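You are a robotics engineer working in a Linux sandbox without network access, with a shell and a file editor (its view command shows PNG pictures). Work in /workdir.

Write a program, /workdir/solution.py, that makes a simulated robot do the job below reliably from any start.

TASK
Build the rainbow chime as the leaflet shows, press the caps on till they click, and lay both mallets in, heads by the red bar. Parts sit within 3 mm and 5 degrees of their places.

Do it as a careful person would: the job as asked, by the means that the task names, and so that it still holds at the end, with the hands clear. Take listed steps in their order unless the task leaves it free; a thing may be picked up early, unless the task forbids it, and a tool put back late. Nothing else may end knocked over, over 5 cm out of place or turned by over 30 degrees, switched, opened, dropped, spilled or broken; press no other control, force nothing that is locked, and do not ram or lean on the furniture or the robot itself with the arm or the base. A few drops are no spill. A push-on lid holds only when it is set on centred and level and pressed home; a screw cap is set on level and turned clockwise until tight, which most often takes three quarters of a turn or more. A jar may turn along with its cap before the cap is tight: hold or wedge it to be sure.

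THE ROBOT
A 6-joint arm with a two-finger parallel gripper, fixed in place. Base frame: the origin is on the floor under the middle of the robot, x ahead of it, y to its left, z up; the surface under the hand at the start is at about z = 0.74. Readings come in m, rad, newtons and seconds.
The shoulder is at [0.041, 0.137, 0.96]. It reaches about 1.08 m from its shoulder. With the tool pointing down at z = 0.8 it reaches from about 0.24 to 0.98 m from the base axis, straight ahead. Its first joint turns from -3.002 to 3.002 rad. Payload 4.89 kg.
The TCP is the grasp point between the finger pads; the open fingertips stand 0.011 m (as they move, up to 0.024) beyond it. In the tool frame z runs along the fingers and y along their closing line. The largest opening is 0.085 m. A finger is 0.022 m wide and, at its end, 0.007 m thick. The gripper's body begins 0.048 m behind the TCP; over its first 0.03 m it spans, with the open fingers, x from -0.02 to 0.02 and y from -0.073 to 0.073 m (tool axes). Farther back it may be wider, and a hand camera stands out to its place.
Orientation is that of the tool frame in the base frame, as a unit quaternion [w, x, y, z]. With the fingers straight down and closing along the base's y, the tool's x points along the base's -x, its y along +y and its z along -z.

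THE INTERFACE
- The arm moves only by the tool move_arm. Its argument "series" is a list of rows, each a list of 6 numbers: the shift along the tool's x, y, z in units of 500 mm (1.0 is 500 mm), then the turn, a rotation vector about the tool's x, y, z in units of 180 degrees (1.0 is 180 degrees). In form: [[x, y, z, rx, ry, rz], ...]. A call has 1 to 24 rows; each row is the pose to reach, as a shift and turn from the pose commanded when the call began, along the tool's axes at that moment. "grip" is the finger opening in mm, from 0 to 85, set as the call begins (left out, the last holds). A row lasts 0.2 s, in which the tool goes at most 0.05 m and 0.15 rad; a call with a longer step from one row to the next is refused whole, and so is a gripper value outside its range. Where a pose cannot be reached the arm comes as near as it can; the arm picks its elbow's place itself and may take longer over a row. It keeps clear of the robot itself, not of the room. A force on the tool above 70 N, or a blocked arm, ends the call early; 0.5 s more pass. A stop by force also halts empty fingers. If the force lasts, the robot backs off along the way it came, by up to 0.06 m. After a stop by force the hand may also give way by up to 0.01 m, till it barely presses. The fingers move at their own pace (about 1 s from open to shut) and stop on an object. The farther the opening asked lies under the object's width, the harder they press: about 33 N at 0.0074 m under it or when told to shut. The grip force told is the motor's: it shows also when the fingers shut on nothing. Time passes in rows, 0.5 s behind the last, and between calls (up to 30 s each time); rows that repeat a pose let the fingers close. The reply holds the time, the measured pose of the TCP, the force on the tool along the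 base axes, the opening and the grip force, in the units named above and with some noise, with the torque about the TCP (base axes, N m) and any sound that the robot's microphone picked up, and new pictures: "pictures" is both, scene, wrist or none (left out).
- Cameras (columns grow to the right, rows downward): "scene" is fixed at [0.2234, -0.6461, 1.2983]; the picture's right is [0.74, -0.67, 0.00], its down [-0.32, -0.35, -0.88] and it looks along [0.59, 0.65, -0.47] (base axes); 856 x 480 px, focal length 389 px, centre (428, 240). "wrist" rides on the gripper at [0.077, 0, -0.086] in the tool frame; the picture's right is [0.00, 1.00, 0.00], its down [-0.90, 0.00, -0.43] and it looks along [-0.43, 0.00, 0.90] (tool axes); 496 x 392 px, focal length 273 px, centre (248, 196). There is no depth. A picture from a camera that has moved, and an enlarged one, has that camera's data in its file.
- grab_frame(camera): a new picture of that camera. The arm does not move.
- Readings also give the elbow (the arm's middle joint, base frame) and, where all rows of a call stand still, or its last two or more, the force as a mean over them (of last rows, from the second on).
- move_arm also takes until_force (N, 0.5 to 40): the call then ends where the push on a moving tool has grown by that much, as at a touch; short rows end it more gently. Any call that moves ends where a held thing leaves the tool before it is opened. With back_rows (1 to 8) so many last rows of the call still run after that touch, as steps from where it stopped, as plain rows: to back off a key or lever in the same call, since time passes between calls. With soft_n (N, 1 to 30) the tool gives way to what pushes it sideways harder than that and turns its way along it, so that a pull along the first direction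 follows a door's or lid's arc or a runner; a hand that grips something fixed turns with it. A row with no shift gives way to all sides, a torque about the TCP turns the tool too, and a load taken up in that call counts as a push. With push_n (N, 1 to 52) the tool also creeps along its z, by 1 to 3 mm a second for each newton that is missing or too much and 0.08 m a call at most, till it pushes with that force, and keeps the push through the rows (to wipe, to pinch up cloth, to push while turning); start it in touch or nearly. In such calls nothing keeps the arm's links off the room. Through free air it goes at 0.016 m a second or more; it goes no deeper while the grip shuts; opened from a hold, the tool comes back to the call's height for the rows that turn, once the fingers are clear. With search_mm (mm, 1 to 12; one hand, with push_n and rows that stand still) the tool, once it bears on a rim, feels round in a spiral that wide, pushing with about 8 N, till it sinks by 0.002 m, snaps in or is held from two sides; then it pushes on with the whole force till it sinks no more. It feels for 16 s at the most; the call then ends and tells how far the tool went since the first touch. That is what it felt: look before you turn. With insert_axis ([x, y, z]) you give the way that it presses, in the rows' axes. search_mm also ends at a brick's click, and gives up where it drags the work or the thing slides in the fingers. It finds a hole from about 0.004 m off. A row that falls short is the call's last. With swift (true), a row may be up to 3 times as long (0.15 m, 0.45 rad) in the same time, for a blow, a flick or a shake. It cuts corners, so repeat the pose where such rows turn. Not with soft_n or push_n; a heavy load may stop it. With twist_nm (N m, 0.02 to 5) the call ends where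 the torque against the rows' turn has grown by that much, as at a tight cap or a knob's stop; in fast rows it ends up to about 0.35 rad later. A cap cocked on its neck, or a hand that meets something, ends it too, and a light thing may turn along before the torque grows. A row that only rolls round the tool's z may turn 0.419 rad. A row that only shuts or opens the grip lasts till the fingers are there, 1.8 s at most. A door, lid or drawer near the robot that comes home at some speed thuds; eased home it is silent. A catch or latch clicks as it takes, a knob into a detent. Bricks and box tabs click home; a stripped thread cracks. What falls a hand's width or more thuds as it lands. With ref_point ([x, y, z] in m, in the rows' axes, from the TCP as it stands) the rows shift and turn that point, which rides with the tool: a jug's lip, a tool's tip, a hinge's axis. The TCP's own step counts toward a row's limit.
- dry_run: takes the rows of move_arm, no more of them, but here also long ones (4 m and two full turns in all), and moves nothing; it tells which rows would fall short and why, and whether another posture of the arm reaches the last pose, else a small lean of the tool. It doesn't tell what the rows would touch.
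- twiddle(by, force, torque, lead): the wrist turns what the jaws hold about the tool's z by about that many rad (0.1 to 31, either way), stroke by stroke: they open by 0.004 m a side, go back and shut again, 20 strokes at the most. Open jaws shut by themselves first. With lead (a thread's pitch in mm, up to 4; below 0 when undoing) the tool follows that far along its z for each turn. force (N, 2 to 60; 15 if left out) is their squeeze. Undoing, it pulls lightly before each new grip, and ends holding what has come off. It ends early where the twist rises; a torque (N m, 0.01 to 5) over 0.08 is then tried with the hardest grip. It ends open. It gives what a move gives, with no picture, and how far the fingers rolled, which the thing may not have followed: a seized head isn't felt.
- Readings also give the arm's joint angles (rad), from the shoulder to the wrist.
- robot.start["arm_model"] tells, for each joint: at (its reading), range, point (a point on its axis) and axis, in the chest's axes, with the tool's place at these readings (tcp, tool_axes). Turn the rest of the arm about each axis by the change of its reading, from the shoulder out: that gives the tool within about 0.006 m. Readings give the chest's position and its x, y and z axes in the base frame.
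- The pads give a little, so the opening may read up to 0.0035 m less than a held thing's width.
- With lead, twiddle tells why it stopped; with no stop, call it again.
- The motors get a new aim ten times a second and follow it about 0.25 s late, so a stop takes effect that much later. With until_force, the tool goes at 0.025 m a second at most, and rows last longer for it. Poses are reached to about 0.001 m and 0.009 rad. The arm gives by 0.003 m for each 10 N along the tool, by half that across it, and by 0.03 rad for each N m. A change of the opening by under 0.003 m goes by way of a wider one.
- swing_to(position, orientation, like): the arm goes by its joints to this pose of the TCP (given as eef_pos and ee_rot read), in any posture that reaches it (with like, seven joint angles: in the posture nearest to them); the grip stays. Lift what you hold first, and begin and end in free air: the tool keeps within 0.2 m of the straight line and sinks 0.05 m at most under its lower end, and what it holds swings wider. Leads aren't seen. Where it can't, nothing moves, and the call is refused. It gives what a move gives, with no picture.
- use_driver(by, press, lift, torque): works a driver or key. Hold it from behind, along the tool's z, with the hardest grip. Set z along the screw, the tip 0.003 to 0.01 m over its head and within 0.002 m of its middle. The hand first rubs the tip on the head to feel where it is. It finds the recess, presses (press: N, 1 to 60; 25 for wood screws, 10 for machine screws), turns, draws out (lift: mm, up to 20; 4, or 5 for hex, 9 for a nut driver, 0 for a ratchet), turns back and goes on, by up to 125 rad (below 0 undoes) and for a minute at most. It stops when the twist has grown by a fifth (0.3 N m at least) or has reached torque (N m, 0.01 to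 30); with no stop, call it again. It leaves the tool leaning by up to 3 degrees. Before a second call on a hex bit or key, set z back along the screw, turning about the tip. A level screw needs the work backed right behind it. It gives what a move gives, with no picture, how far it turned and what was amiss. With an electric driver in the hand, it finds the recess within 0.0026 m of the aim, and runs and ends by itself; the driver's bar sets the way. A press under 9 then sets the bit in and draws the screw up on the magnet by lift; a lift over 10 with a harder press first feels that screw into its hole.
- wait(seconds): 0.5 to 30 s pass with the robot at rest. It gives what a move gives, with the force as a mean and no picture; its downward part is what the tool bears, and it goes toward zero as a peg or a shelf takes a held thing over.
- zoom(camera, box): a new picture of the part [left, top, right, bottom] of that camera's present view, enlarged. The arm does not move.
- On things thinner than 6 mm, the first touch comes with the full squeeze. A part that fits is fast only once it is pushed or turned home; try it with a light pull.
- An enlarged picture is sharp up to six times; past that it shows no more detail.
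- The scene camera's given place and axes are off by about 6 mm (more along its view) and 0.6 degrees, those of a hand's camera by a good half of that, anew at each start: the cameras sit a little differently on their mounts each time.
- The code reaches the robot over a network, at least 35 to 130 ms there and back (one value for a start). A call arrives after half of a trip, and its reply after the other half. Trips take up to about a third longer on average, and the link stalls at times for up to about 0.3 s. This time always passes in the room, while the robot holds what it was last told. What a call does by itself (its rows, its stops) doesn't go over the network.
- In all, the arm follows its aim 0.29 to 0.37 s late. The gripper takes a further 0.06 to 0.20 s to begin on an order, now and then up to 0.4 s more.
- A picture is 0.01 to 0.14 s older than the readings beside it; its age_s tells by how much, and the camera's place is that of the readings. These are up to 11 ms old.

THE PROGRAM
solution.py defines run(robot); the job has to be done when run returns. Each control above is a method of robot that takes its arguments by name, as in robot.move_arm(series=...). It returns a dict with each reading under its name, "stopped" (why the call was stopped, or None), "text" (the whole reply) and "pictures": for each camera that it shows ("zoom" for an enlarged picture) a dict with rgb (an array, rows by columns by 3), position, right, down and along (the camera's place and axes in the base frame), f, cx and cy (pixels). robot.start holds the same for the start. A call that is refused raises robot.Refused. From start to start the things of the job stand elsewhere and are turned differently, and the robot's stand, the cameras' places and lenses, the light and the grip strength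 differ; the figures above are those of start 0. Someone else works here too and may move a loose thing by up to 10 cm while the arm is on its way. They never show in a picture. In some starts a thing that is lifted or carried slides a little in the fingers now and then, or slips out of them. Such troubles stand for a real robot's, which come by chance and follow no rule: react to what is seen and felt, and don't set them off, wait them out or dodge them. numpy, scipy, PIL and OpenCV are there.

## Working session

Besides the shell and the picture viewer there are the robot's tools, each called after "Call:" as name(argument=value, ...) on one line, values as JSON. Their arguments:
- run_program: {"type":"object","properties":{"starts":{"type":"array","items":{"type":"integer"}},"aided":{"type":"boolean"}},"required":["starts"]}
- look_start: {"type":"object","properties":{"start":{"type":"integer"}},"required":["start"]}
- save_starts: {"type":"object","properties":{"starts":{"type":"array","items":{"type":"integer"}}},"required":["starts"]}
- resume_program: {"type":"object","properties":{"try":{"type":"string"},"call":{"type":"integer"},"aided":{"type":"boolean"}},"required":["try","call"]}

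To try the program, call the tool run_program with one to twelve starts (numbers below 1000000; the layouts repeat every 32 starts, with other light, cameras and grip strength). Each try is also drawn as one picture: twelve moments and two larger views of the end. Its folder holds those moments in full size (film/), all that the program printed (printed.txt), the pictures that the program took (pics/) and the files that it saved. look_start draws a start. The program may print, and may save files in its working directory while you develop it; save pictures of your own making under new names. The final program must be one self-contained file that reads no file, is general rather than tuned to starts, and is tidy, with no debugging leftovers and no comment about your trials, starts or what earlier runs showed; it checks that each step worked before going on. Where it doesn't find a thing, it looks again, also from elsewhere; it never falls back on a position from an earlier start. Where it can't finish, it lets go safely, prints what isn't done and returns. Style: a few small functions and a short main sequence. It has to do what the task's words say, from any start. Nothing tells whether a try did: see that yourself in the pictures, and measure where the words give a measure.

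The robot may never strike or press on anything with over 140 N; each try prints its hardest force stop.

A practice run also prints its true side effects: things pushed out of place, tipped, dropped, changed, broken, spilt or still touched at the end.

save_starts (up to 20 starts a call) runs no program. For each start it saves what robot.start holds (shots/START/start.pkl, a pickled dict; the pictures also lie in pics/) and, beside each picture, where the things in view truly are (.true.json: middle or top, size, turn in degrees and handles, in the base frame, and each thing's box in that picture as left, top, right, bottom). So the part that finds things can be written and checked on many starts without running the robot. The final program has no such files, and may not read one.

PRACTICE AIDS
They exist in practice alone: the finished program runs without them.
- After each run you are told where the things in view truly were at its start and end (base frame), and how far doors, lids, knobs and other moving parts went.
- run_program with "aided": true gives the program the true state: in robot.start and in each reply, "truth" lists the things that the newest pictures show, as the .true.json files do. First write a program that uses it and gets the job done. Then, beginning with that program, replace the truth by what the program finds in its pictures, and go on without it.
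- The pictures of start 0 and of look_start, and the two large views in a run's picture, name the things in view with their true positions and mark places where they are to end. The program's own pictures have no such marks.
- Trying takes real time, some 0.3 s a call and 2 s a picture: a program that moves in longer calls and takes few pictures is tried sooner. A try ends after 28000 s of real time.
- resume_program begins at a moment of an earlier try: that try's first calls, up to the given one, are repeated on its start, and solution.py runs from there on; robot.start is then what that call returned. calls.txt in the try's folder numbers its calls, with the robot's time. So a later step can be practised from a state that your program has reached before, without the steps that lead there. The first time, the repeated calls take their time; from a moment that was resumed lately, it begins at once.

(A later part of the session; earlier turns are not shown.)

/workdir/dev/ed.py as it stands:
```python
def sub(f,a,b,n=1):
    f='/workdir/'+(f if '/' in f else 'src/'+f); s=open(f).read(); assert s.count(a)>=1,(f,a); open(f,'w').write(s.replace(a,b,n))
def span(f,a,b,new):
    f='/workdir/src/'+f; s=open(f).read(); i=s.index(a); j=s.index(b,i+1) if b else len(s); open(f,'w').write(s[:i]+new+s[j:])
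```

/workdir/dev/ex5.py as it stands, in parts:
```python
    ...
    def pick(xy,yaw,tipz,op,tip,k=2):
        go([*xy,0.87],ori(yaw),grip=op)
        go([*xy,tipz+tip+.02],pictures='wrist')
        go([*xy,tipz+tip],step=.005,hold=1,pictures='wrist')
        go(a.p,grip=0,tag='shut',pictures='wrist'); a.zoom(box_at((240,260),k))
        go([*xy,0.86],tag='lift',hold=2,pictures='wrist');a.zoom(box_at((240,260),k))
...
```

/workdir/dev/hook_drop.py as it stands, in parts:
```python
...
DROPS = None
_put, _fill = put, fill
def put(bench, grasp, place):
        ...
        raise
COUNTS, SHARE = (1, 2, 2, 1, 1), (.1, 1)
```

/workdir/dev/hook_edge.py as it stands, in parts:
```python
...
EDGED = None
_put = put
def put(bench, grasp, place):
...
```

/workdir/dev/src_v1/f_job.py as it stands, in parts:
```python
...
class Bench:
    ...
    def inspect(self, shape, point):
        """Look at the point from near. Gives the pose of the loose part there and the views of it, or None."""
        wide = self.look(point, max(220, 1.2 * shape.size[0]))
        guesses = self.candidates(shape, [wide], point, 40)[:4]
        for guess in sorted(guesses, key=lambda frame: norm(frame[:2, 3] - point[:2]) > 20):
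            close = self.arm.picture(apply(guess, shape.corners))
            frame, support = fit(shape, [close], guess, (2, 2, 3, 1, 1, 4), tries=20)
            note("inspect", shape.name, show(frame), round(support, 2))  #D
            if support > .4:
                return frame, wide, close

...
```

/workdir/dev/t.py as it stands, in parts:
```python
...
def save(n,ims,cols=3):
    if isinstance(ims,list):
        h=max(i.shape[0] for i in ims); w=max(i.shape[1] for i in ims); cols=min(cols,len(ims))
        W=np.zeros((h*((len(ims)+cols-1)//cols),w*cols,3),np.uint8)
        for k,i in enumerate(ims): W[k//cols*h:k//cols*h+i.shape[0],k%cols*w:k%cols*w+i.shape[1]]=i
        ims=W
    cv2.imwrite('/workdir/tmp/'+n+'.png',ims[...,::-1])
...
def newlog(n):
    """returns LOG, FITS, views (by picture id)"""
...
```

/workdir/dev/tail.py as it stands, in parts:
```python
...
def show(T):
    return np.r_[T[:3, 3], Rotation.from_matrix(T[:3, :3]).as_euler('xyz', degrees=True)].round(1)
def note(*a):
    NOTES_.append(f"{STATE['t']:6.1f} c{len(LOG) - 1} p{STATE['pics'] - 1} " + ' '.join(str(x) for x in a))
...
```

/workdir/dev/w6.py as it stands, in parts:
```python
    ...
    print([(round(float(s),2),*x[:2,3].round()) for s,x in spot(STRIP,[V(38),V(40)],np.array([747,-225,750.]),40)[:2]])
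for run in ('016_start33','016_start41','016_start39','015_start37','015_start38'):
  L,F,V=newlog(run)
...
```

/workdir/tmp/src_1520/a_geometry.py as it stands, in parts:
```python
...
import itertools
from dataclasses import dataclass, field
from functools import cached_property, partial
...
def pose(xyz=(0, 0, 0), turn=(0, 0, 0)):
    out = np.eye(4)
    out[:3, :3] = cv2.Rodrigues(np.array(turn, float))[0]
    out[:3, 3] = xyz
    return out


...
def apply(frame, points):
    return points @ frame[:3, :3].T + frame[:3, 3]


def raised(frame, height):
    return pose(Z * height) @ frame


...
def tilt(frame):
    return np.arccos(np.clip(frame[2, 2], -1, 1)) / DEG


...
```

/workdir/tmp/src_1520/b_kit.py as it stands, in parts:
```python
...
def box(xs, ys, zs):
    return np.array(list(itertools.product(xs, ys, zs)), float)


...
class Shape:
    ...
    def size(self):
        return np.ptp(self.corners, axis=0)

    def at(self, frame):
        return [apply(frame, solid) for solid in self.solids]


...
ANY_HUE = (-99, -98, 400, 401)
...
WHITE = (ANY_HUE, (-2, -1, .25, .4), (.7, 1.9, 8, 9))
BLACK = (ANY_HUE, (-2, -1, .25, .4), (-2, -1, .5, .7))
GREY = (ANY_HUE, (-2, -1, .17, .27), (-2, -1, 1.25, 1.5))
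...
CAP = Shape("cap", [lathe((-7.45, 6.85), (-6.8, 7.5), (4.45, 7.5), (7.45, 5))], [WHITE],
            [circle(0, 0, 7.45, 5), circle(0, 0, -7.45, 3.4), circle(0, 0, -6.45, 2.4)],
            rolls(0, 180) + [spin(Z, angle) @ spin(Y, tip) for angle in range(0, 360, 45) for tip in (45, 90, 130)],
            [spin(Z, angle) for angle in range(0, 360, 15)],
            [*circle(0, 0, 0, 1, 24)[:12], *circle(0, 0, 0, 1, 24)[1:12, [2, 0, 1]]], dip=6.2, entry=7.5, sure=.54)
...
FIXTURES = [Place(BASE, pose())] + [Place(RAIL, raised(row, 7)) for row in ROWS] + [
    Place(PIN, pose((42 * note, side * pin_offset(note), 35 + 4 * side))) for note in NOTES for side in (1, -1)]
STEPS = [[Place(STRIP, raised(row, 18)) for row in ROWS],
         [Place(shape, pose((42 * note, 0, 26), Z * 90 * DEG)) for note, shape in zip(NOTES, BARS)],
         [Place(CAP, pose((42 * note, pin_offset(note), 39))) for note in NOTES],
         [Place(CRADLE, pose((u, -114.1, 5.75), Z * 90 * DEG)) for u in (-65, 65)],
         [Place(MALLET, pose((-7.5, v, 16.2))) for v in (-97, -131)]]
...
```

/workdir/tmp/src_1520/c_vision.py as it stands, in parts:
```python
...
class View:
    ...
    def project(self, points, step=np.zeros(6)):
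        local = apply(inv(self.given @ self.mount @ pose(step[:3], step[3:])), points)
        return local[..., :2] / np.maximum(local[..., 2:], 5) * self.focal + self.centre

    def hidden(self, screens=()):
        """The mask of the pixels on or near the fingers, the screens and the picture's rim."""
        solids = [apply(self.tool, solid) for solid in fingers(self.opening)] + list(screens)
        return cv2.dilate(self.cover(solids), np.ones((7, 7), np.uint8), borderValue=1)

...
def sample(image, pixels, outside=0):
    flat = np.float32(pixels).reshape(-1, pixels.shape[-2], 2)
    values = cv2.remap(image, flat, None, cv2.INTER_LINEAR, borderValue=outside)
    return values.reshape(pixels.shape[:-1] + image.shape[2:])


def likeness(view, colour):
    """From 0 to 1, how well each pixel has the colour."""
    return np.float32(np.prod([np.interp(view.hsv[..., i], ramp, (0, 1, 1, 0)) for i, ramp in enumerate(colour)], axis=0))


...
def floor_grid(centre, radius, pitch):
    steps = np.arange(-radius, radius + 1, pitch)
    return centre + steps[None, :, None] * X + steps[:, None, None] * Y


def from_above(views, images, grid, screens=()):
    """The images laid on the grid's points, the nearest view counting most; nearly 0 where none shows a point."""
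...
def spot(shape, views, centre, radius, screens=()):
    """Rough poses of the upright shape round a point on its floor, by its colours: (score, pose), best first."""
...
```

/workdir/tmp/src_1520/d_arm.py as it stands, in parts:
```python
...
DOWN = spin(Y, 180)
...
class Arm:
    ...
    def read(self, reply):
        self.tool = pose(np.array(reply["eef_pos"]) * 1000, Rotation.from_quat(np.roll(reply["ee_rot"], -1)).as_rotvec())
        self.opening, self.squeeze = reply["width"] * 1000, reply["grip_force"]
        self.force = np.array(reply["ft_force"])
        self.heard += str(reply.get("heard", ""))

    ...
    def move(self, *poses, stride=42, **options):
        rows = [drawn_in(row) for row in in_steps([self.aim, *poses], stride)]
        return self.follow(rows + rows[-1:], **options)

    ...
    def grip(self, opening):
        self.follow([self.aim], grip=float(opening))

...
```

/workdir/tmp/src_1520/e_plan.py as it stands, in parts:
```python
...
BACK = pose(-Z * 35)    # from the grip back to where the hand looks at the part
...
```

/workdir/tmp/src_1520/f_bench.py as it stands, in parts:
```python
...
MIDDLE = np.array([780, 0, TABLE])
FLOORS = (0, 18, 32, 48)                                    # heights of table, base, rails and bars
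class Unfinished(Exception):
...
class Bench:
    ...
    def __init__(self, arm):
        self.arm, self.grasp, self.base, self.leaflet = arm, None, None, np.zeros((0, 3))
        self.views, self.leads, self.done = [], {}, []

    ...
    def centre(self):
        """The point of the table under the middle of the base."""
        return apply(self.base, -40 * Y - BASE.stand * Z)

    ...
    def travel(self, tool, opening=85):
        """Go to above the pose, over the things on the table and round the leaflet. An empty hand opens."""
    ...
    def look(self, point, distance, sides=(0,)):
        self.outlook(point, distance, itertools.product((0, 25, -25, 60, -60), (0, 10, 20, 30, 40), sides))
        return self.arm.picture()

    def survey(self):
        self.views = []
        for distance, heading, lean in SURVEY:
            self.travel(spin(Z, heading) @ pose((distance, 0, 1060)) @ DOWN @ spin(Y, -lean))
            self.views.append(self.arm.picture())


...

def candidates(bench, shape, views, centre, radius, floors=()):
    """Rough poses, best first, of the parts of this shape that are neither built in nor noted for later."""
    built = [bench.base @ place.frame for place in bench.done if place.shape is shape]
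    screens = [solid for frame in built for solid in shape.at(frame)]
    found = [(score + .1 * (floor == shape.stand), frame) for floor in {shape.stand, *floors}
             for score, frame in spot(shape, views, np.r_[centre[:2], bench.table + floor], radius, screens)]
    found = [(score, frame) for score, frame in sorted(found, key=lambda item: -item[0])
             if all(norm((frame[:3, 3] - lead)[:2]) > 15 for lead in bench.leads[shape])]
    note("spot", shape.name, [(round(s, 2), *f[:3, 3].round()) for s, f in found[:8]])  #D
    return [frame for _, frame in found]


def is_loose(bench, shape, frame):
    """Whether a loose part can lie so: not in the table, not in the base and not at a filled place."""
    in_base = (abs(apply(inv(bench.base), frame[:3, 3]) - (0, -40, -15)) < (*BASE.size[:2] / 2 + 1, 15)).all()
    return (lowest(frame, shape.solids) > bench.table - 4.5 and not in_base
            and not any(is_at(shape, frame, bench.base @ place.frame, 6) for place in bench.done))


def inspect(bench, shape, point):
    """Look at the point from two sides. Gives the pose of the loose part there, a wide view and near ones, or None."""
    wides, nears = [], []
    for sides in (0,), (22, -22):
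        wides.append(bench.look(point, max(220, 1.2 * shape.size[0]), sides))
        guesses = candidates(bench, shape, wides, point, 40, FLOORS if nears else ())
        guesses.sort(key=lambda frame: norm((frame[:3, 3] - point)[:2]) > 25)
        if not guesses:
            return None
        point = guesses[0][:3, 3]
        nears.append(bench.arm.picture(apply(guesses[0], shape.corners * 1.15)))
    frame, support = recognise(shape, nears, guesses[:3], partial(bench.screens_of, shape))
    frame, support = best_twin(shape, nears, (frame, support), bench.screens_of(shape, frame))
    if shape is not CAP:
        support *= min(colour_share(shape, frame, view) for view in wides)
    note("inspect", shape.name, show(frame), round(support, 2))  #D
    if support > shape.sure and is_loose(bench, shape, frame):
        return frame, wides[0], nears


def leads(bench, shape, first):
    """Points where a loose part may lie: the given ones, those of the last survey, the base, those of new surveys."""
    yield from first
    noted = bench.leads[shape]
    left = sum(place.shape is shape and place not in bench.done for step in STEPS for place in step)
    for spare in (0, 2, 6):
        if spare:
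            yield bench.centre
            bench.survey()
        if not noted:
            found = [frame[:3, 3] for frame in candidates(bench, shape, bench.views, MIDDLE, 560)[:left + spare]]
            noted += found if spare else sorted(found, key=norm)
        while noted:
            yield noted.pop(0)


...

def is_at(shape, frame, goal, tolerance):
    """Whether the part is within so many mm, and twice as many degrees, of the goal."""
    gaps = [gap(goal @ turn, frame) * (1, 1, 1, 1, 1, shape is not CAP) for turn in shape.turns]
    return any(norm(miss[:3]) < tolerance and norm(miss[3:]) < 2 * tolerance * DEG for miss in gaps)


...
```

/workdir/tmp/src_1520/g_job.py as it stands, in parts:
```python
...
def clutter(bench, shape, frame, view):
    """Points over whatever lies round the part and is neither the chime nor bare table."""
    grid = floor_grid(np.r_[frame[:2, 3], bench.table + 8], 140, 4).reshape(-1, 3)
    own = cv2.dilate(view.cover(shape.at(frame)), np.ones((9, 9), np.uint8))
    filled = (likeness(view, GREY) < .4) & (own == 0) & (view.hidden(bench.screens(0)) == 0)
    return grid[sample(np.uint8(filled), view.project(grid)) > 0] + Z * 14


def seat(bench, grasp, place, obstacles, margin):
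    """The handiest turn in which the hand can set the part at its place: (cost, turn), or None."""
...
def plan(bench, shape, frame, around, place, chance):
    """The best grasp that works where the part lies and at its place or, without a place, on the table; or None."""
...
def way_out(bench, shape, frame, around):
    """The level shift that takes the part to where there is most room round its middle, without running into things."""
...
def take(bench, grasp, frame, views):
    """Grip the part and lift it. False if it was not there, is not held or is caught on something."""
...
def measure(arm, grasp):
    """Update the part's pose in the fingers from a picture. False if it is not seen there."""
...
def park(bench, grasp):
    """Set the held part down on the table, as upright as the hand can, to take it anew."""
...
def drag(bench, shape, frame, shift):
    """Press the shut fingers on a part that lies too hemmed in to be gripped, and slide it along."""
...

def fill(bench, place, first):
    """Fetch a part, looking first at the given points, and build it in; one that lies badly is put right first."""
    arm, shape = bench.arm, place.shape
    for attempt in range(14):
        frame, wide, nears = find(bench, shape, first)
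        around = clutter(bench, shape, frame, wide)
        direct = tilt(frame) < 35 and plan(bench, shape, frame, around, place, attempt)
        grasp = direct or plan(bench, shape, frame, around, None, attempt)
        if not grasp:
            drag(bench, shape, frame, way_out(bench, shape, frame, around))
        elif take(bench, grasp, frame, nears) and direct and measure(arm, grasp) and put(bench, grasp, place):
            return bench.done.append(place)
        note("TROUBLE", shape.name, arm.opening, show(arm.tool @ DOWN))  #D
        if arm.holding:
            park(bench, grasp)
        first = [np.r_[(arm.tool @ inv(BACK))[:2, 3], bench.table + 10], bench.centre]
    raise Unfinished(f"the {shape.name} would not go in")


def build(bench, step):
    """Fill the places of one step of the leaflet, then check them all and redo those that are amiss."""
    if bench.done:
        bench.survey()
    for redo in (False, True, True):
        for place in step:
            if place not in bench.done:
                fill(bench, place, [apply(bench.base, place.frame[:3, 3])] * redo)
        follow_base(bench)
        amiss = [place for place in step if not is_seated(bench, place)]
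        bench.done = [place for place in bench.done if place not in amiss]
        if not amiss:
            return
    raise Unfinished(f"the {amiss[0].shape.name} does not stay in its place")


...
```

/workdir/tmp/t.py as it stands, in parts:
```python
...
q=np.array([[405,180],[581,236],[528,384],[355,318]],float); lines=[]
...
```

Call:
run_program(starts=[33,40,42,43], aided=true)

```text
start 33: the program ran to its end; ended at 1378 s after 1063 calls; force stops 0; side effects: none; picture: runs/017_start33/film.png
truly, at the start (base frame, m): chime base middle [0.766, 0.028, 0.769], turned -86.0 degrees; cork strip middle [0.723, -0.177, 0.754], turned 1.0 degrees; cork strip middle [0.724, -0.224, 0.754], turned 1.0 degrees; red chime bar middle [0.764, 0.315, 0.754], turned -104.0 degrees; orange chime bar middle [0.619, 0.351, 0.754], turned -104.0 degrees; yellow chime bar middle [0.861, 0.291, 0.754], turned -104.0 degrees; green chime bar middle [0.667, 0.339, 0.754], turned -104.0 degrees; teal chime bar middle [0.57, 0.363, 0.754], turned -104.0 degrees; blue chime bar middle [0.813, 0.303, 0.754], turned -104.0 degrees; purple chime bar middle [0.716, 0.327, 0.754], turned -104.0 degrees; mallet cradle middle [0.859, -0.352, 0.754], turned 50.0 degrees; mallet cradle middle [0.746, -0.461, 0.754], turned 47.0 degrees; chime mallet middle [0.564, -0.003, 0.764], turned -86.0 degrees; chime mallet middle [0.601, 0.0, 0.764], turned -86.0 degrees; pin cap middle [0.86, -0.288, 0.747], turned 79.0 degrees; pin cap middle [0.854, -0.416, 0.747], turned -147.0 degrees
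truly, at the end (base frame, m): chime base middle [0.766, 0.028, 0.769], turned -86.0 degrees; cork strip middle [0.84, 0.033, 0.776], turned -89.0 degrees; cork strip middle [0.773, 0.028, 0.776], turned -84.0 degrees; red chime bar middle [0.797, 0.156, 0.784], turned -176.0 degrees; orange chime bar middle [0.8, 0.114, 0.784], turned -176.0 degrees; yellow chime bar middle [0.803, 0.073, 0.784], turned -176.0 degrees; green chime bar middle [0.806, 0.032, 0.784], turned -176.0 degrees; teal chime bar middle [0.808, -0.011, 0.784], turned -176.0 degrees; blue chime bar middle [0.812, -0.052, 0.784], turned -176.0 degrees; purple chime bar middle [0.814, -0.095, 0.784], turned -176.0 degrees; mallet cradle middle [0.697, -0.041, 0.764], turned 94.0 degrees; mallet cradle middle [0.688, 0.088, 0.764], turned 94.0 degrees; chime mallet middle [0.709, 0.032, 0.774], turned -86.0 degrees; chime mallet middle [0.674, 0.03, 0.774], turned -86.0 degrees; pin cap middle [0.841, -0.051, 0.797], turned 20.0 degrees; pin cap middle [0.842, -0.093, 0.797], turned -126.0 degrees
troubles 21 calls 1064

start 40: the program ran to its end; ended at 1317 s after 1003 calls; force stops 0; side effects: none; picture: runs/017_start40/film.png
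truly, at the start (base frame, m): chime base middle [0.738, 0.124, 0.769], turned -92.0 degrees; cork strip middle [0.66, -0.116, 0.754], turned 0.0 degrees; cork strip middle [0.661, -0.163, 0.754], turned 0.0 degrees; red chime bar middle [0.705, 0.408, 0.754], turned -98.0 degrees; orange chime bar middle [0.556, 0.429, 0.754], turned -98.0 degrees; yellow chime bar middle [0.804, 0.394, 0.754], turned -98.0 degrees; green chime bar middle [0.606, 0.422, 0.754], turned -98.0 degrees; teal chime bar middle [0.507, 0.436, 0.754], turned -98.0 degrees; blue chime bar middle [0.754, 0.401, 0.754], turned -98.0 degrees; purple chime bar middle [0.655, 0.415, 0.754], turned -98.0 degrees; mallet cradle middle [0.54, -0.265, 0.754], turned 175.0 degrees; mallet cradle middle [0.587, -0.249, 0.754], turned 173.0 degrees; chime mallet middle [0.486, 0.02, 0.764], turned -82.0 degrees; chime mallet middle [0.522, 0.025, 0.764], turned -82.0 degrees; pin cap middle [0.732, -0.22, 0.747], turned 168.0 degrees; pin cap middle [0.795, -0.27, 0.747], turned -107.0 degrees
truly, at the end (base frame, m): chime base middle [0.738, 0.124, 0.769], turned -92.0 degrees; cork strip middle [0.812, 0.122, 0.776], turned 86.0 degrees; cork strip middle [0.745, 0.123, 0.776], turned -89.0 degrees; red chime bar middle [0.782, 0.249, 0.784], turned 178.0 degrees; orange chime bar middle [0.78, 0.207, 0.784], turned 178.0 degrees; yellow chime bar middle [0.779, 0.165, 0.784], turned 178.0 degrees; green chime bar middle [0.778, 0.123, 0.784], turned 179.0 degrees; teal chime bar middle [0.777, 0.08, 0.784], turned 178.0 degrees; blue chime bar middle [0.776, 0.038, 0.784], turned 178.0 degrees; purple chime bar middle [0.775, -0.003, 0.784], turned 178.0 degrees; mallet cradle middle [0.54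, -0.265, 0.754], turned 175.0 degrees; mallet cradle middle [0.587, -0.249, 0.754], turned 173.0 degrees; chime mallet middle [0.486, 0.02, 0.764], turned -82.0 degrees; chime mallet middle [0.522, 0.025, 0.764], turned -82.0 degrees; strip rest middle [0.66, -0.139, 0.745], turned -90.0 degrees; leaflet middle [1.0, 0.026, 0.873], turned -85.0 degrees
Stopped: no loose cap was found. Not built in: cap, cradle, cradle, mallet, mallet.
troubles 8 calls 1004

start 42: the program ran to its end; ended at 1468 s after 1058 calls; force stops 0; side effects: none; picture: runs/017_start42/film.png
truly, at the start (base frame, m): chime base middle [0.778, -0.014, 0.769], turned -93.0 degrees; cork strip middle [0.697, -0.213, 0.754], turned 2.0 degrees; cork strip middle [0.699, -0.26, 0.754], turned 2.0 degrees; red chime bar middle [0.781, 0.267, 0.754], turned -98.0 degrees; orange chime bar middle [0.632, 0.288, 0.754], turned -98.0 degrees; yellow chime bar middle [0.88, 0.253, 0.754], turned -98.0 degrees; green chime bar middle [0.682, 0.281, 0.754], turned -98.0 degrees; teal chime bar middle [0.583, 0.295, 0.754], turned -98.0 degrees; blue chime bar middle [0.83, 0.26, 0.754], turned -98.0 degrees; purple chime bar middle [0.731, 0.274, 0.754], turned -98.0 degrees; mallet cradle middle [0.667, -0.379, 0.754], turned 176.0 degrees; mallet cradle middle [0.856, -0.409, 0.754], turned -116.0 degrees; chime mallet middle [0.545, 0.094, 0.764], turned -98.0 degrees; chime mallet middle [0.581, 0.088, 0.764], turned -98.0 degrees; pin cap middle [0.879, -0.321, 0.747], turned 63.0 degrees; pin cap middle [0.793, -0.393, 0.747], turned -120.0 degrees
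truly, at the end (base frame, m): chime base middle [0.809, 0.027, 0.769], turned -93.0 degrees; cork strip middle [0.882, 0.023, 0.776], turned -96.0 degrees; cork strip middle [0.816, 0.026, 0.776], turned -91.0 degrees; red chime bar middle [0.856, 0.152, 0.784], turned 177.0 degrees; orange chime bar middle [0.854, 0.11, 0.784], turned 177.0 degrees; yellow chime bar middle [0.852, 0.068, 0.784], turned 177.0 degrees; green chime bar middle [0.848, 0.025, 0.784], turned 177.0 degrees; teal chime bar middle [0.846, -0.017, 0.784], turned 177.0 degrees; blue chime bar middle [0.843, -0.058, 0.784], turned 177.0 degrees; purple chime bar middle [0.841, -0.101, 0.784], turned 177.0 degrees; mallet cradle middle [0.667, -0.379, 0.754], turned 176.0 degrees; mallet cradle middle [0.856, -0.409, 0.754], turned -116.0 degrees; chime mallet middle [0.545, 0.094, 0.764], turned -98.0 degrees; chime mallet middle [0.581, 0.088, 0.764], turned -98.0 degrees; pin cap middle [0.874, -0.06, 0.797], turned -56.0 degrees; pin cap middle [0.887, 0.065, 0.797], turned -79.0 degrees
Stopped: no loose cap was found. Not built in: cap, cradle, cradle, mallet, mallet.
troubles 7 calls 1059

start 43: the program ran to its end; ended at 1629 s after 1143 calls; force stops 0; side effects: none; picture: runs/017_start43/film.png
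truly, at the start (base frame, m): chime base middle [0.839, 0.114, 0.769], turned 89.0 degrees; cork strip middle [0.812, -0.117, 0.754], turned 0.0 degrees; cork strip middle [0.812, -0.164, 0.754], turned 0.0 degrees; red chime bar middle [0.853, 0.417, 0.754], turned -99.0 degrees; orange chime bar middle [0.705, 0.44, 0.754], turned -99.0 degrees; yellow chime bar middle [0.952, 0.403, 0.754], turned -99.0 degrees; green chime bar middle [0.754, 0.432, 0.754], turned -99.0 degrees; teal chime bar middle [0.655, 0.447, 0.754], turned -99.0 degrees; blue chime bar middle [0.902, 0.41, 0.754], turned -99.0 degrees; purple chime bar middle [0.804, 0.425, 0.754], turned -99.0 degrees; mallet cradle middle [0.667, -0.052, 0.754], turned 88.0 degrees; mallet cradle middle [0.719, -0.297, 0.754], turned 134.0 degrees; chime mallet middle [0.642, 0.126, 0.764], turned -90.0 degrees; chime mallet middle [0.679, 0.126, 0.764], turned -90.0 degrees; pin cap middle [0.881, -0.25, 0.747], turned 173.0 degrees; pin cap middle [0.972, -0.321, 0.747], turned -111.0 degrees
truly, at the end (base frame, m): chime base middle [0.837, 0.114, 0.769], turned 89.0 degrees; cork strip middle [0.764, 0.116, 0.776], turned 86.0 degrees; cork strip middle [0.831, 0.114, 0.776], turned -89.0 degrees; red chime bar middle [0.794, -0.012, 0.784], turned 179.0 degrees; orange chime bar middle [0.795, 0.031, 0.784], turned 179.0 degrees; yellow chime bar middle [0.796, 0.073, 0.784], turned 179.0 degrees; green chime bar middle [0.797, 0.115, 0.784], turned 179.0 degrees; teal chime bar middle [0.798, 0.156, 0.784], turned 179.0 degrees; blue chime bar middle [0.8, 0.198, 0.784], turned 179.0 degrees; purple chime bar middle [0.799, 0.24, 0.784], turned 179.0 degrees; mallet cradle middle [0.91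, 0.047, 0.764], turned 89.0 degrees; mallet cradle middle [0.846, 0.013, 0.793], turned 89.0 degrees; chime mallet middle [0.642, 0.126, 0.764], turned -90.0 degrees; chime mallet middle [0.679, 0.126, 0.764], turned -90.0 degrees; pin cap middle [0.767, 0.157, 0.797], turned -175.0 degrees; pin cap middle [0.764, 0.115, 0.797], turned 97.0 degrees
Stopped: no loose cradle was found. Not built in: cradle, mallet, mallet.
troubles 7 calls 1144
```

```bash
cd /workdir/dev; for s in 40 42; do python odd.py 017_start$s 120 | grep -E '^cap|^==' | grep -v -E ' felt |TROUBLE'; done; python odd.py 017_start43 120 | grep -v -E ' felt |TROUBLE' | grep -E '^cra|^==' | head -12; grep -A14 'DROP cradle' ../runs/017_start43/notes.txt | cut -c1-190 | sed 's/  */ /g'
```

```text
== 017_start40
cap    557.8 c413 p156 pregrasp [-0.22 0.09 0. ] 0.12 [ 0.02 -0.03 -0.1 -0.08 -0.06 -2.78] 0.57
cap    659.8 c493 p181 DROP cap 9 of 10 over [-44. 34. 87.]
cap    662.9 c499 p185 plan cap False [807.3 140.6 810.5 3. 18. -87.3] [0. 1. 0.] 1.7 3.2
cap    681.0 c509 p186 park [539.3 312.9 766.5 0. -12. 20. ] part [546.4 315.5 748.3 -0. 15.9 20. ] 16
cap    784.5 c585 p208 DROP cap 8 of 9 over [43. 32. 86.]
cap    794.4 c597 p215 inspect cap [ 928.1 211.9 787.2 -130.8 86.3 -83.1] 0.41
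cap    1024.0 c772 p307 inspect cap [ 577.7 -104.3 742.4 -54.4 70.3 -54.9] 0.41
cap    1041.7 c786 p316 inspect cap [ 577.5 -176. 745.2 -69.4 58.9 -71.8] 0.37
cap    1049.1 c792 p320 inspect cap [ 575.9 -104.1 750.5 -56.9 68.5 -57.3] 0.39
cap    1161.5 c878 p373 inspect cap [ 576. -104.4 750.2 52.7 70.6 54.8] 0.4
cap    1178.2 c892 p382 inspect cap [ 577.5 -175.2 747.1 -76.1 67.9 -77.2] 0.37
cap    1289.3 c982 p441 inspect cap [ 743.7 -174.1 746.6 119. 56.2 -63.2] 0.37
cap    1313.0 c1002 p454 FAILED no loose cap was found
cap    1317.4 c1003 p454 end cpu 239 low inspects 43
== 017_start42
cap    677.2 c472 p172 DROP cap 7 of 12 over [26. 5. 86.]
cap    910.8 c646 p243 DROP cap 5 of 7 over [82. 30. 84.]
cap    919.6 c656 p249 plan cap False [ 874.1 -171.2 767.3 -7.8 39.7 89.2] [0. 1. 0.] 5.2 13.6
cap    939.1 c664 p250 park [634.9 27.4 766.3 0. -24. 0. ] part [648.7 27.4 748.9 0. 26. 0. ] 26
cap    1128.6 c801 p321 inspect cap [ 614.1 -204.1 741.8 -59.9 68.6 -59.8] 0.45
cap    1136.4 c807 p325 inspect cap [ 615.8 -275.1 747.7 -52.1 67.4 -50.4] 0.38
cap    1235.2 c881 p370 inspect cap [ 616.4 -275.2 746.6 80.9 66.2 85.5] 0.39
cap    1278.0 c915 p392 inspect cap [ 615.6 -275.1 746.3 70.5 65.6 75.3] 0.38
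cap    1285.8 c921 p396 inspect cap [ 614.1 -204. 742.4 -58.5 68.6 -58.6] 0.44
cap    1370.0 c985 p438 inspect cap [ 616. -276. 745.9 -68.9 58.6 -68.6] 0.37
cap    1388.1 c999 p447 inspect cap [ 614.1 -204.2 741.4 65.2 63.8 69. ] 0.42
cap    1396.0 c1005 p451 inspect cap [ 612.5 -204.1 749.6 56.9 66.3 60.3] 0.37
cap    1439.7 c1037 p472 inspect cap [ 541.3 148.3 752.9 -127.7 73.4 44.8] 0.42
cap    1449.3 c1045 p477 inspect cap [542.6 148.1 752.5 6. 70.9 1.2] 0.39
cap    1463.4 c1057 p485 FAILED no loose cap was found
cap    1467.9 c1058 p485 end cpu 270 low inspects 46
== 017_start43
cradle 1058.9 c755 p253 DROP cradle 8 of 13 over [-45. -70. 92.]
cradle 1623.2 c1142 p506 FAILED no loose cradle was found
cradle 1629.4 c1143 p506 end cpu 323 low inspects 54
1058.9 c755 p253 DROP cradle 8 of 13 over [-45. -70. 92.]
1058.9 c755 p253 TROUBLE cradle 39.5 [866.3 68.5 849.6 -0.4 0.5 8.9]
1061.7 c757 p254 spot cradle [(0.26, 798.0, 48.0, 753.0), (0.23, 796.0, 98.0, 753.0), (0.19, 850.0, 72.0, 753.0), (0.19, 872.0, 0.0, 753.0)]
1063.7 c760 p256 spot cradle [(0.25, 844.0, 18.0, 801.0), (0.19, 792.0, 48.0, 753.0), (0.18, 788.0, 94.0, 785.0), (0.17, 790.0, 52.0, 785.0), (0.14, 790.0, 94.0, 771.0), (0.13, 788.0, 54.0, 
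1063.7 c761 p257 inspect cradle [ 792.9 45.5 754.7 -172.5 -4.3 1.2] 0.12
1070.0 c763 p258 spot cradle [(0.34, 798.0, 48.0, 753.0), (0.29, 754.0, 50.0, 753.0), (0.29, 810.0, -38.0, 753.0), (0.29, 754.0, 96.0, 753.0), (0.25, 818.0, 232.0, 753.0), (0.24, 864.0, 2.0,
1072.3 c765 p259 spot cradle [(0.37, 804.0, 52.0, 753.0), (0.32, 802.0, 102.0, 753.0), (0.25, 834.0, -2.0, 753.0), (0.23, 836.0, 12.0, 753.0), (0.19, 802.0, 2.0, 753.0)]
1074.2 c768 p261 spot cradle [(0.22, 804.0, 86.0, 753.0), (0.2, 856.0, 12.0, 753.0), (0.19, 864.0, 24.0, 753.0), (0.19, 804.0, 52.0, 753.0), (0.18, 744.0, 26.0, 753.0), (0.18, 804.0, 2.0, 75
1074.2 c769 p262 inspect cradle [817.4 63.6 823.9 179. -2.8 0.1] 0.01
1081.2 c771 p263 spot cradle [(0.32, 816.0, 100.0, 753.0), (0.31, 808.0, 2.0, 753.0), (0.27, 728.0, -6.0, 753.0), (0.25, 782.0, 100.0, 753.0), (0.25, 734.0, 40.0, 753.0), (0.23, 734.0, 70.0,
1083.1 c774 p265 spot cradle [(0.22, 736.0, 16.0, 753.0), (0.22, 740.0, 86.0, 753.0), (0.22, 746.0, 4.0, 753.0), (0.2, 728.0, 54.0, 753.0), (0.19, 732.0, 98.0, 753.0), (0.18, 790.0, 20.0, 75
1083.1 c775 p266 inspect cradle [745.5 53.2 798.7 2. 0.6 -1.1] 0.14
1089.8 c777 p267 spot cradle [(0.27, 826.0, -28.0, 753.0), (0.24, 746.0, -28.0, 753.0), (0.23, 834.0, 14.0, 753.0), (0.21, 802.0, 16.0, 753.0), (0.2, 858.0, -30.0, 753.0)]
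1091.8 c780 p269 spot cradle [(0.22, 850.0, 14.0, 753.0), (0.21, 844.0, 12.0, 801.0), (0.21, 864.0, 40.0, 753.0), (0.17, 856.0, 8.0, 785.0), (0.14, 836.0, 14.0, 771.0), (0.13, 834.0, 18.0, 7
1091.8 c781 p270 inspect cradle [828.7 -32.8 797.7 -0.5 0.2 -1.3] 0.02
```

```bash
cd /workdir/dev; python - <<'EOF'
from t import *
ims=[]
for run,c,p0 in (('017_start40',585,208),('017_start42',472,172),('016_start39',412,143)):
    L,F,V=newlog(run); base=[f for f in F if f['shape']=='base' and f['out'][1]>.5][-1]['out'][0]
    print(run,[(i,L[i].get('heard')) for i in range(c-2,c+4) if L[i].get('heard')])
    # caps known to the truth
    best=[]
    for i in range(p0+1,len(V)):
        v=V(i)
        if v.focal>350: continue
        px=v.project(apply(base,box((-140,140),(-40,40),[0])))
        if (sample(v.hidden(),px,1)==0).all(): best.append((norm(v.eye-base[:3,3]),i,apply(inv(base),v.eye)[0]))
    best.sort(); pick=[]
    for d,i,x in best:
        if all(abs(x-q[1])>35 for q in pick): pick.append((i,x))
    for i,x in pick[:3]:
        v=V(i); g=apply(base,box(np.arange(-180,180,.73),np.arange(-100,130,.73),[10]).reshape(494,-1,3).transpose(1,0,2)[::-1])
        im=np.uint8(np.clip((sample(v.raw,v.project(g))/255)**.6*255,0,255)); cv2.putText(im,f'{run} p{i} x{x:.0f}',(3,13),0,.45,(255,255,0),1); ims.append(im)
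save('m',ims,3)
EOF
```

```text
017_start40 []
017_start42 []
016_start39 []
```

View /workdir/tmp/m.png

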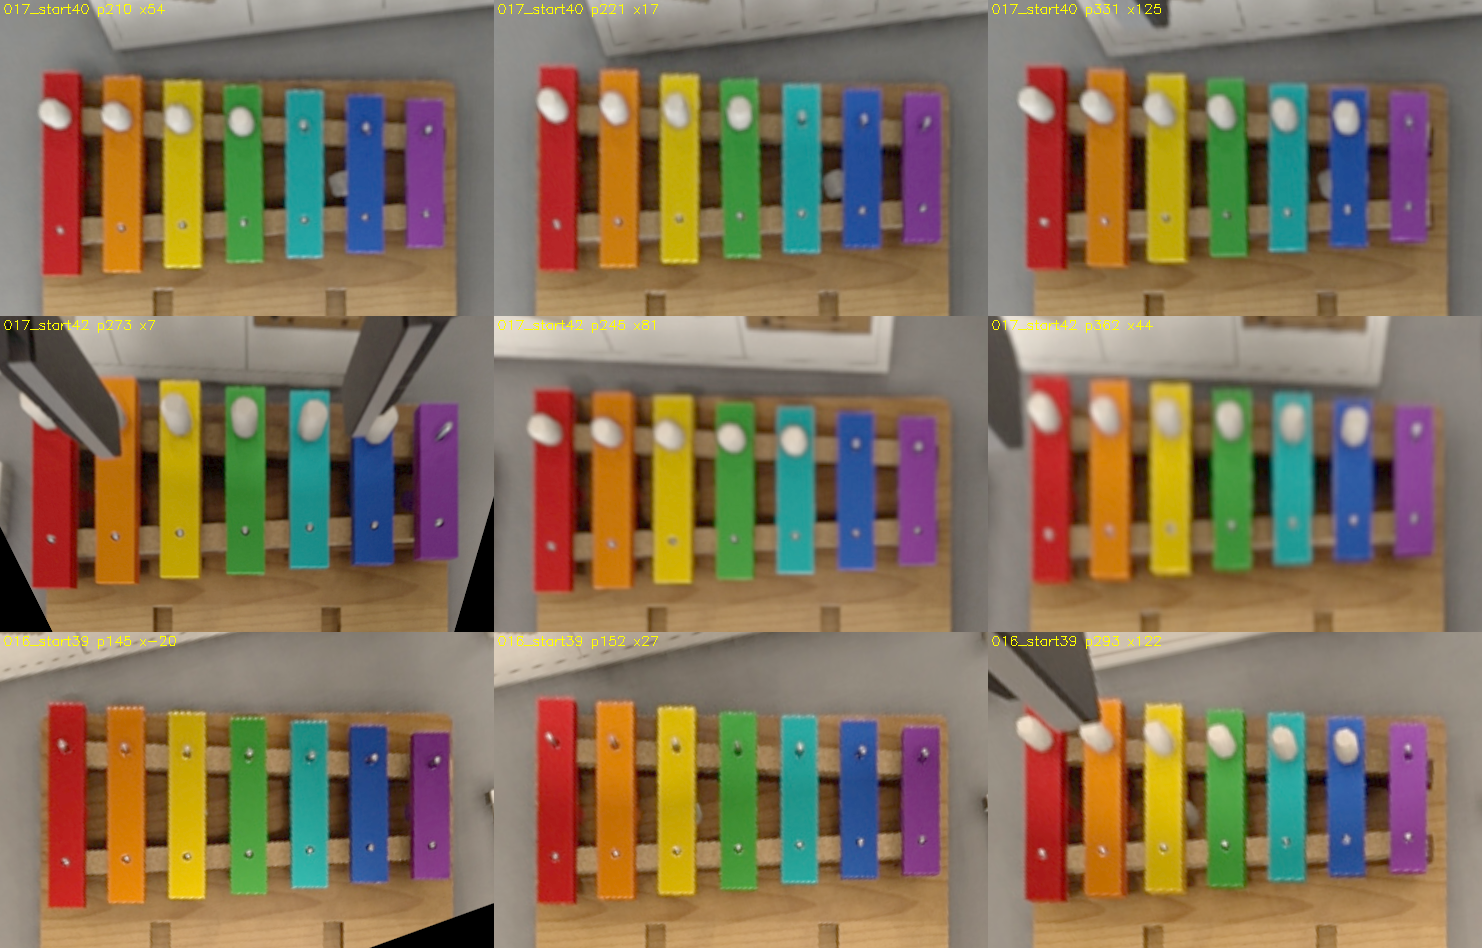

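```bash
cd /workdir/dev; cat > w7.py <<'EOF'
from t import *
SHADED=(ANY_HUE,(-2,-1,.3,.42),(.2,.35,8,9))
for run,p0 in (('017_start40',209),('017_start42',273),('016_start39',144),('017_start43',260),('016_start41',230)):
    L,F,V=newlog(run); base=[f for f in F if f['shape']=='base' and f['out'][1]>.5][-1]['out'][0]
    scr=[s for q in FIXTURES+sum(STEPS[:3],[]) for s in q.shape.at(base@q.frame) if s[:,2].max()>base[2,3]+20]
    grid=floor_grid(8*Z,136,2)[58:79]; out=[]
    for i in range(p0,len(V)):
        v=V(i)
        if v.focal>350 or norm(v.eye-base[:3,3])>330: continue
        px=v.project(apply(base,box((-100,100),(-20,20),[0])))
        if not (sample(v.hidden(),px,1)==0).all(): continue
        w=cv2.blur(from_above([v],[likeness(v,SHADED)],apply(base,grid),scr),(5,5)); at=np.unravel_index(w.argmax(),w.shape)
        hsv=sample(v.hsv,v.project(apply(base,grid[at][None])))[0]
        out.append(f'x{apply(inv(base),v.eye)[0]:.0f}:{w.max():.2f}'+(f'@{grid[at][0]:.0f},{grid[at][1]:.0f} s{hsv[1]:.2f} v{hsv[2]:.2f}' if w.max()>.15 else ''))
    print(run,' | '.join(out[:14]))
EOF
python w7.py
```

```text
017_start40 x48:0.99@66,-2 s0.09 v0.85 | x41:1.00@68,-6 s0.09 v0.90 | x7:1.00@68,-6 s0.10 v0.59
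017_start42 x7:0.08 | x9:0.08
016_start39 x14:0.09 | x-29:0.08 | x-2:0.18@-34,0 s0.88 v1.01 | x11:0.08 | x12:0.09
017_start43 x-67:0.08 | x4:0.08 | x-3:0.09 | x74:0.08 | x-73:0.08 | x-27:0.08 | x-61:0.08 | x-4:0.08 | x74:0.08 | x-75:0.08 | x-27:0.08 | x-7:0.08 | x74:0.08 | x-69:0.08
016_start41 x-4:0.08
```

```bash
cd /workdir/dev; python - <<'EOF'
from ed import *
sub('b_kit.py','BLACK = (','SHADED_WHITE = (ANY_HUE, (-2, -1, .3, .42), (.2, .35, 8, 9))\nBLACK = (')
span('f_bench.py','def candidates(','def is_loose','''def is_buried(shape, frame, obstacles):
    """Whether a good part of the shape's footprint lies under the obstacles."""
    points = apply(inv(frame), obstacles)
    over = (abs(points[:, :2]) < shape.size[:2] / 2).all(1) & (points[:, 2] > 0)
    return over.sum() * 5 ** 2 > .3 * shape.size[:2].prod()


def candidates(bench, shape, views, centre, radius, floors=FLOORS):
    """Rough poses, best first, of the parts of this shape that are neither built in nor noted for later."""
    built = [bench.base @ place.frame for place in bench.done if place.shape is shape]
    screens, obstacles = [solid for frame in built for solid in shape.at(frame)], bench.obstacles()
    found = [(score + .1 * (floor == shape.stand), frame) for floor in {shape.stand, *floors}
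             for score, frame in spot(shape, views, np.r_[centre[:2], bench.table + floor], radius, screens)]
    found = [(score, frame) for score, frame in sorted(found, key=lambda item: -item[0])
             if is_apart(frame[:3, 3], bench.leads[shape]) and not is_buried(shape, frame, obstacles)]
    note("spot", shape.name, [(round(s, 2), *f[:3, 3].round()) for s, f in found[:8]])  #D
    return [frame for _, frame in found]


def is_apart(point, others):
    return all(norm((point - other)[:2]) > 18 for other in others)


''')
sub('f_bench.py','point, 40, FLOORS if nears else ())','point, 40)')
span('f_bench.py','def leads(','def is_at(','''def leads(bench, shape):
    """Points where a loose part may lie: those of the last survey, then the base and those of new surveys."""
    noted = bench.leads[shape]
    left = sum(place.shape is shape and place not in bench.done for step in STEPS for place in step)
    for spare in (0, 2, 6):
        if spare:
            yield bench.centre
            bench.survey()
        if not noted:
            found = [frame[:3, 3] for frame in candidates(bench, shape, bench.views, MIDDLE, 560, ())[:left + spare]]
            noted += found if spare else sorted(found, key=norm)
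        while noted:
            yield noted.pop(0)


def find(bench, shape, points):
    """What inspect gives for the first loose part of this shape at or round one of the points; or None."""
    noted = bench.leads[shape]
    for point in points:
        found, tried = inspect(bench, shape, point), []
        for frame in [] if found else candidates(bench, shape, [bench.look(point, 400)], point, 170):
            if not found and len(tried) < 3 and is_apart(frame[:3, 3], tried):
                tried.append(frame[:3, 3])
                found = inspect(bench, shape, tried[-1])
        if found:
            noted[:] = [lead for lead in noted if is_apart(lead, [found[0][:3, 3]])]
            return found


def fallen_cap(bench):
    """The point, in the base's frame, where a cap shows down between the bars and the rails; or None."""
    grid, screens = box(range(-140, 141, 2), range(-20, 21, 2), [8]).reshape(-1, 21, 3), bench.screens(bench.base[2, 3] + 17)
    views = [bench.look(bench.base[:3, 3], 260, [side]) for side in (-25, 0, 25)]
    maps = [from_above([view], [likeness(view, SHADED_WHITE)], apply(bench.base, grid), screens) for view in views]
    white = cv2.blur(np.max(maps, axis=0), (5, 5))
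    note("channel", round(white.max(), 2), grid.reshape(-1, 3)[white.argmax()])  #D
    return grid.reshape(-1, 3)[white.argmax()] if white.max() > .3 else None


''')
sub('f_bench.py','self.views, self.leads, self.done = [], {}, []','self.views, self.leads, self.done = [], defaultdict(list), []')
sub('a_geometry.py','from dataclasses','from collections import defaultdict\nfrom dataclasses')
span('g_job.py','def fill(','def build(','''def dig_out(bench):
    """Yields where a cap lies once it is got out from under the bars, if one has fallen there."""
    point = fallen_cap(bench)
    if point is None:
        return
    for bar_place, cap_place in zip(*STEPS[1:3]):
        if cap_place not in bench.done and abs(bar_place.frame[0, 3] - point[0]) < 45:
            bench.done.remove(bar_place)
            fetch(bench, bar_place.shape, [apply(bench.base, bar_place.frame[:3, 3])])
            bench.survey()
    aside = fetch(bench, CAP, [apply(bench.base, point)])
    build(bench, STEPS[1])
    yield aside


def fetch(bench, shape, first, place=None):
    """Fetch a part, looking first at the given points, and build it in or, without a place, lay it aside.

    One that lies badly is put right first. Gives the point where a part was laid aside.
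    """
    arm = bench.arm
    for attempt in range(14):
        fallen = dig_out(bench) if attempt and place and shape is CAP else ()
        found = find(bench, shape, itertools.chain(first, fallen, leads(bench, shape)))
        if not found:
            raise Unfinished(f"no loose {shape.name} was found")
        frame, wide, nears = found
        around = clutter(bench, shape, frame, wide)
        direct = place and tilt(frame) < 35 and plan(bench, shape, frame, around, place, attempt)
        grasp = direct or plan(bench, shape, frame, around, None, attempt)
        if not grasp:
            drag(bench, shape, frame, way_out(bench, shape, frame, around))
        elif take(bench, grasp, frame, nears) and direct and measure(arm, grasp) and put(bench, grasp, place):
            return bench.done.append(place)
        note("TROUBLE", shape.name, arm.opening, show(arm.tool @ DOWN))  #D
        if was_held := arm.holding:
            park(bench, grasp)
        first = [np.r_[(arm.tool @ inv(BACK))[:2, 3], bench.table + 10], bench.centre]
        if was_held and not place:
            return first[0]
    raise Unfinished(f"the {shape.name} would not go in")


''')
sub('g_job.py','fill(bench, place, [apply(bench.base, place.frame[:3, 3])] * redo)','fetch(bench, place.shape, [apply(bench.base, place.frame[:3, 3])] * redo, place)')
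import re
s=open('hook_drop.py').read()
s=s.replace('_put, _fill = put, fill','_put = put'); s=s[:s.index('def fill(')]+s[s.index('COUNTS, SHARE'):]
open('hook_drop.py','w').write(s)
open('hook_gap.py','w').write('''

# ---- development only: let caps fall into the gaps between bars, to practise getting them out
GAPS = None
_put = put
def put(bench, grasp, place):
    global GAPS
    arm = bench.arm
    if GAPS is None:
        GAPS = {'R': np.random.default_rng(int(abs(bench.base[:3, 3].sum()) * 1000)), 'left': [STEPS[2][0], STEPS[2][3]]}
    if place not in GAPS['left']:
        return _put(bench, grasp, place)
    GAPS['left'].remove(place)
    R, k = GAPS['R'], STEPS[2].index(place)
    x = 42 * (R.integers(k, 6) - 3) + 21 + R.uniform(-2, 2)
    found = seat(bench, grasp, place, bench.obstacles(), -1)
    tool = bench.base @ pose((x, R.uniform(-12, 12), 52)) @ found[1] @ inv(grasp.hold)
    bench.travel(tool); arm.move(tool); arm.grip(40); arm.move(raised(tool, 20))
    note('DROP', place.shape.name, 'over', apply(inv(bench.base), arm.tool[:3, 3]).round())
    return False
del STEPS[3:]
''')
EOF
python build.py hook_gap.py
```

```text
1333 lines
```

Call:
run_program(starts=[39,43], aided=true)

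```text
start 39: the program ran to its end; ended at 1431 s after 1075 calls; force stops 0; side effects: none; picture: runs/018_start39/film.png
truly, at the start (base frame, m): chime base middle [0.78, 0.098, 0.769], turned -101.0 degrees; cork strip middle [0.712, -0.117, 0.754], turned 0.0 degrees; cork strip middle [0.712, -0.164, 0.754], turned 0.0 degrees; red chime bar middle [0.768, 0.409, 0.754], turned -97.0 degrees; orange chime bar middle [0.62, 0.427, 0.754], turned -97.0 degrees; yellow chime bar middle [0.868, 0.397, 0.754], turned -97.0 degrees; green chime bar middle [0.669, 0.421, 0.754], turned -97.0 degrees; teal chime bar middle [0.57, 0.433, 0.754], turned -97.0 degrees; blue chime bar middle [0.818, 0.403, 0.754], turned -97.0 degrees; purple chime bar middle [0.719, 0.415, 0.754], turned -97.0 degrees; mallet cradle middle [0.571, -0.249, 0.754], turned -93.0 degrees; mallet cradle middle [0.679, -0.287, 0.754], turned -105.0 degrees; chime mallet middle [0.549, 0.061, 0.764], turned -93.0 degrees; chime mallet middle [0.586, 0.059, 0.764], turned -93.0 degrees; pin cap middle [0.86, -0.226, 0.747], turned -129.0 degrees; pin cap middle [0.952, -0.286, 0.747], turned -32.0 degrees
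truly, at the end (base frame, m): chime base middle [0.78, 0.097, 0.769], turned -101.0 degrees; cork strip middle [0.852, 0.084, 0.776], turned 76.0 degrees; cork strip middle [0.786, 0.097, 0.776], turned 81.0 degrees; red chime bar middle [0.844, 0.214, 0.784], turned 169.0 degrees; orange chime bar middle [0.836, 0.173, 0.784], turned 169.0 degrees; yellow chime bar middle [0.827, 0.131, 0.784], turned 169.0 degrees; green chime bar middle [0.818, 0.09, 0.784], turned 169.0 degrees; teal chime bar middle [0.811, 0.048, 0.784], turned 169.0 degrees; blue chime bar middle [0.803, 0.007, 0.784], turned 169.0 degrees; purple chime bar middle [0.795, -0.034, 0.784], turned 169.0 degrees; mallet cradle middle [0.571, -0.249, 0.754], turned -93.0 degrees; mallet cradle middle [0.679, -0.287, 0.754], turned -105.0 degrees; chime mallet middle [0.549, 0.061, 0.764], turned -93.0 degrees; chime mallet middle [0.586, 0.059, 0.764], turned -93.0 degrees; pin cap middle [0.842, 0.042, 0.797], turned -114.0 degrees; pin cap middle [0.822, -0.039, 0.797], turned -18.0 degrees
troubles 9 calls 1076

start 43: the program ran to its end; ended at 1356 s after 995 calls; force stops 0; side effects: none; picture: runs/018_start43/film.png
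truly, at the start (base frame, m): chime base middle [0.839, 0.114, 0.769], turned 89.0 degrees; cork strip middle [0.812, -0.117, 0.754], turned 0.0 degrees; cork strip middle [0.812, -0.164, 0.754], turned 0.0 degrees; red chime bar middle [0.853, 0.417, 0.754], turned -99.0 degrees; orange chime bar middle [0.705, 0.44, 0.754], turned -99.0 degrees; yellow chime bar middle [0.952, 0.403, 0.754], turned -99.0 degrees; green chime bar middle [0.754, 0.432, 0.754], turned -99.0 degrees; teal chime bar middle [0.655, 0.447, 0.754], turned -99.0 degrees; blue chime bar middle [0.902, 0.41, 0.754], turned -99.0 degrees; purple chime bar middle [0.804, 0.425, 0.754], turned -99.0 degrees; mallet cradle middle [0.667, -0.052, 0.754], turned 88.0 degrees; mallet cradle middle [0.719, -0.297, 0.754], turned 134.0 degrees; chime mallet middle [0.642, 0.126, 0.764], turned -90.0 degrees; chime mallet middle [0.679, 0.126, 0.764], turned -90.0 degrees; pin cap middle [0.881, -0.25, 0.747], turned 173.0 degrees; pin cap middle [0.972, -0.321, 0.747], turned -111.0 degrees
truly, at the end (base frame, m): chime base middle [0.837, 0.113, 0.769], turned 89.0 degrees; cork strip middle [0.763, 0.116, 0.776], turned 86.0 degrees; cork strip middle [0.831, 0.114, 0.776], turned -89.0 degrees; red chime bar middle [0.794, -0.012, 0.784], turned 179.0 degrees; orange chime bar middle [0.795, 0.03, 0.784], turned 178.0 degrees; yellow chime bar middle [0.797, 0.072, 0.784], turned 179.0 degrees; green chime bar middle [0.797, 0.114, 0.784], turned 179.0 degrees; teal chime bar middle [0.799, 0.156, 0.784], turned 178.0 degrees; blue chime bar middle [0.799, 0.198, 0.784], turned 179.0 degrees; purple chime bar middle [0.8, 0.24, 0.784], turned 179.0 degrees; mallet cradle middle [0.667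, -0.052, 0.754], turned 88.0 degrees; mallet cradle middle [0.719, -0.297, 0.754], turned 134.0 degrees; chime mallet middle [0.642, 0.126, 0.764], turned -90.0 degrees; chime mallet middle [0.679, 0.126, 0.764], turned -90.0 degrees; pin cap middle [0.764, 0.115, 0.797], turned -176.0 degrees; pin cap middle [0.769, 0.199, 0.797], turned -78.0 degrees
Stopped: no loose cap was found. Not built in: cap.
troubles 3 calls 996
```

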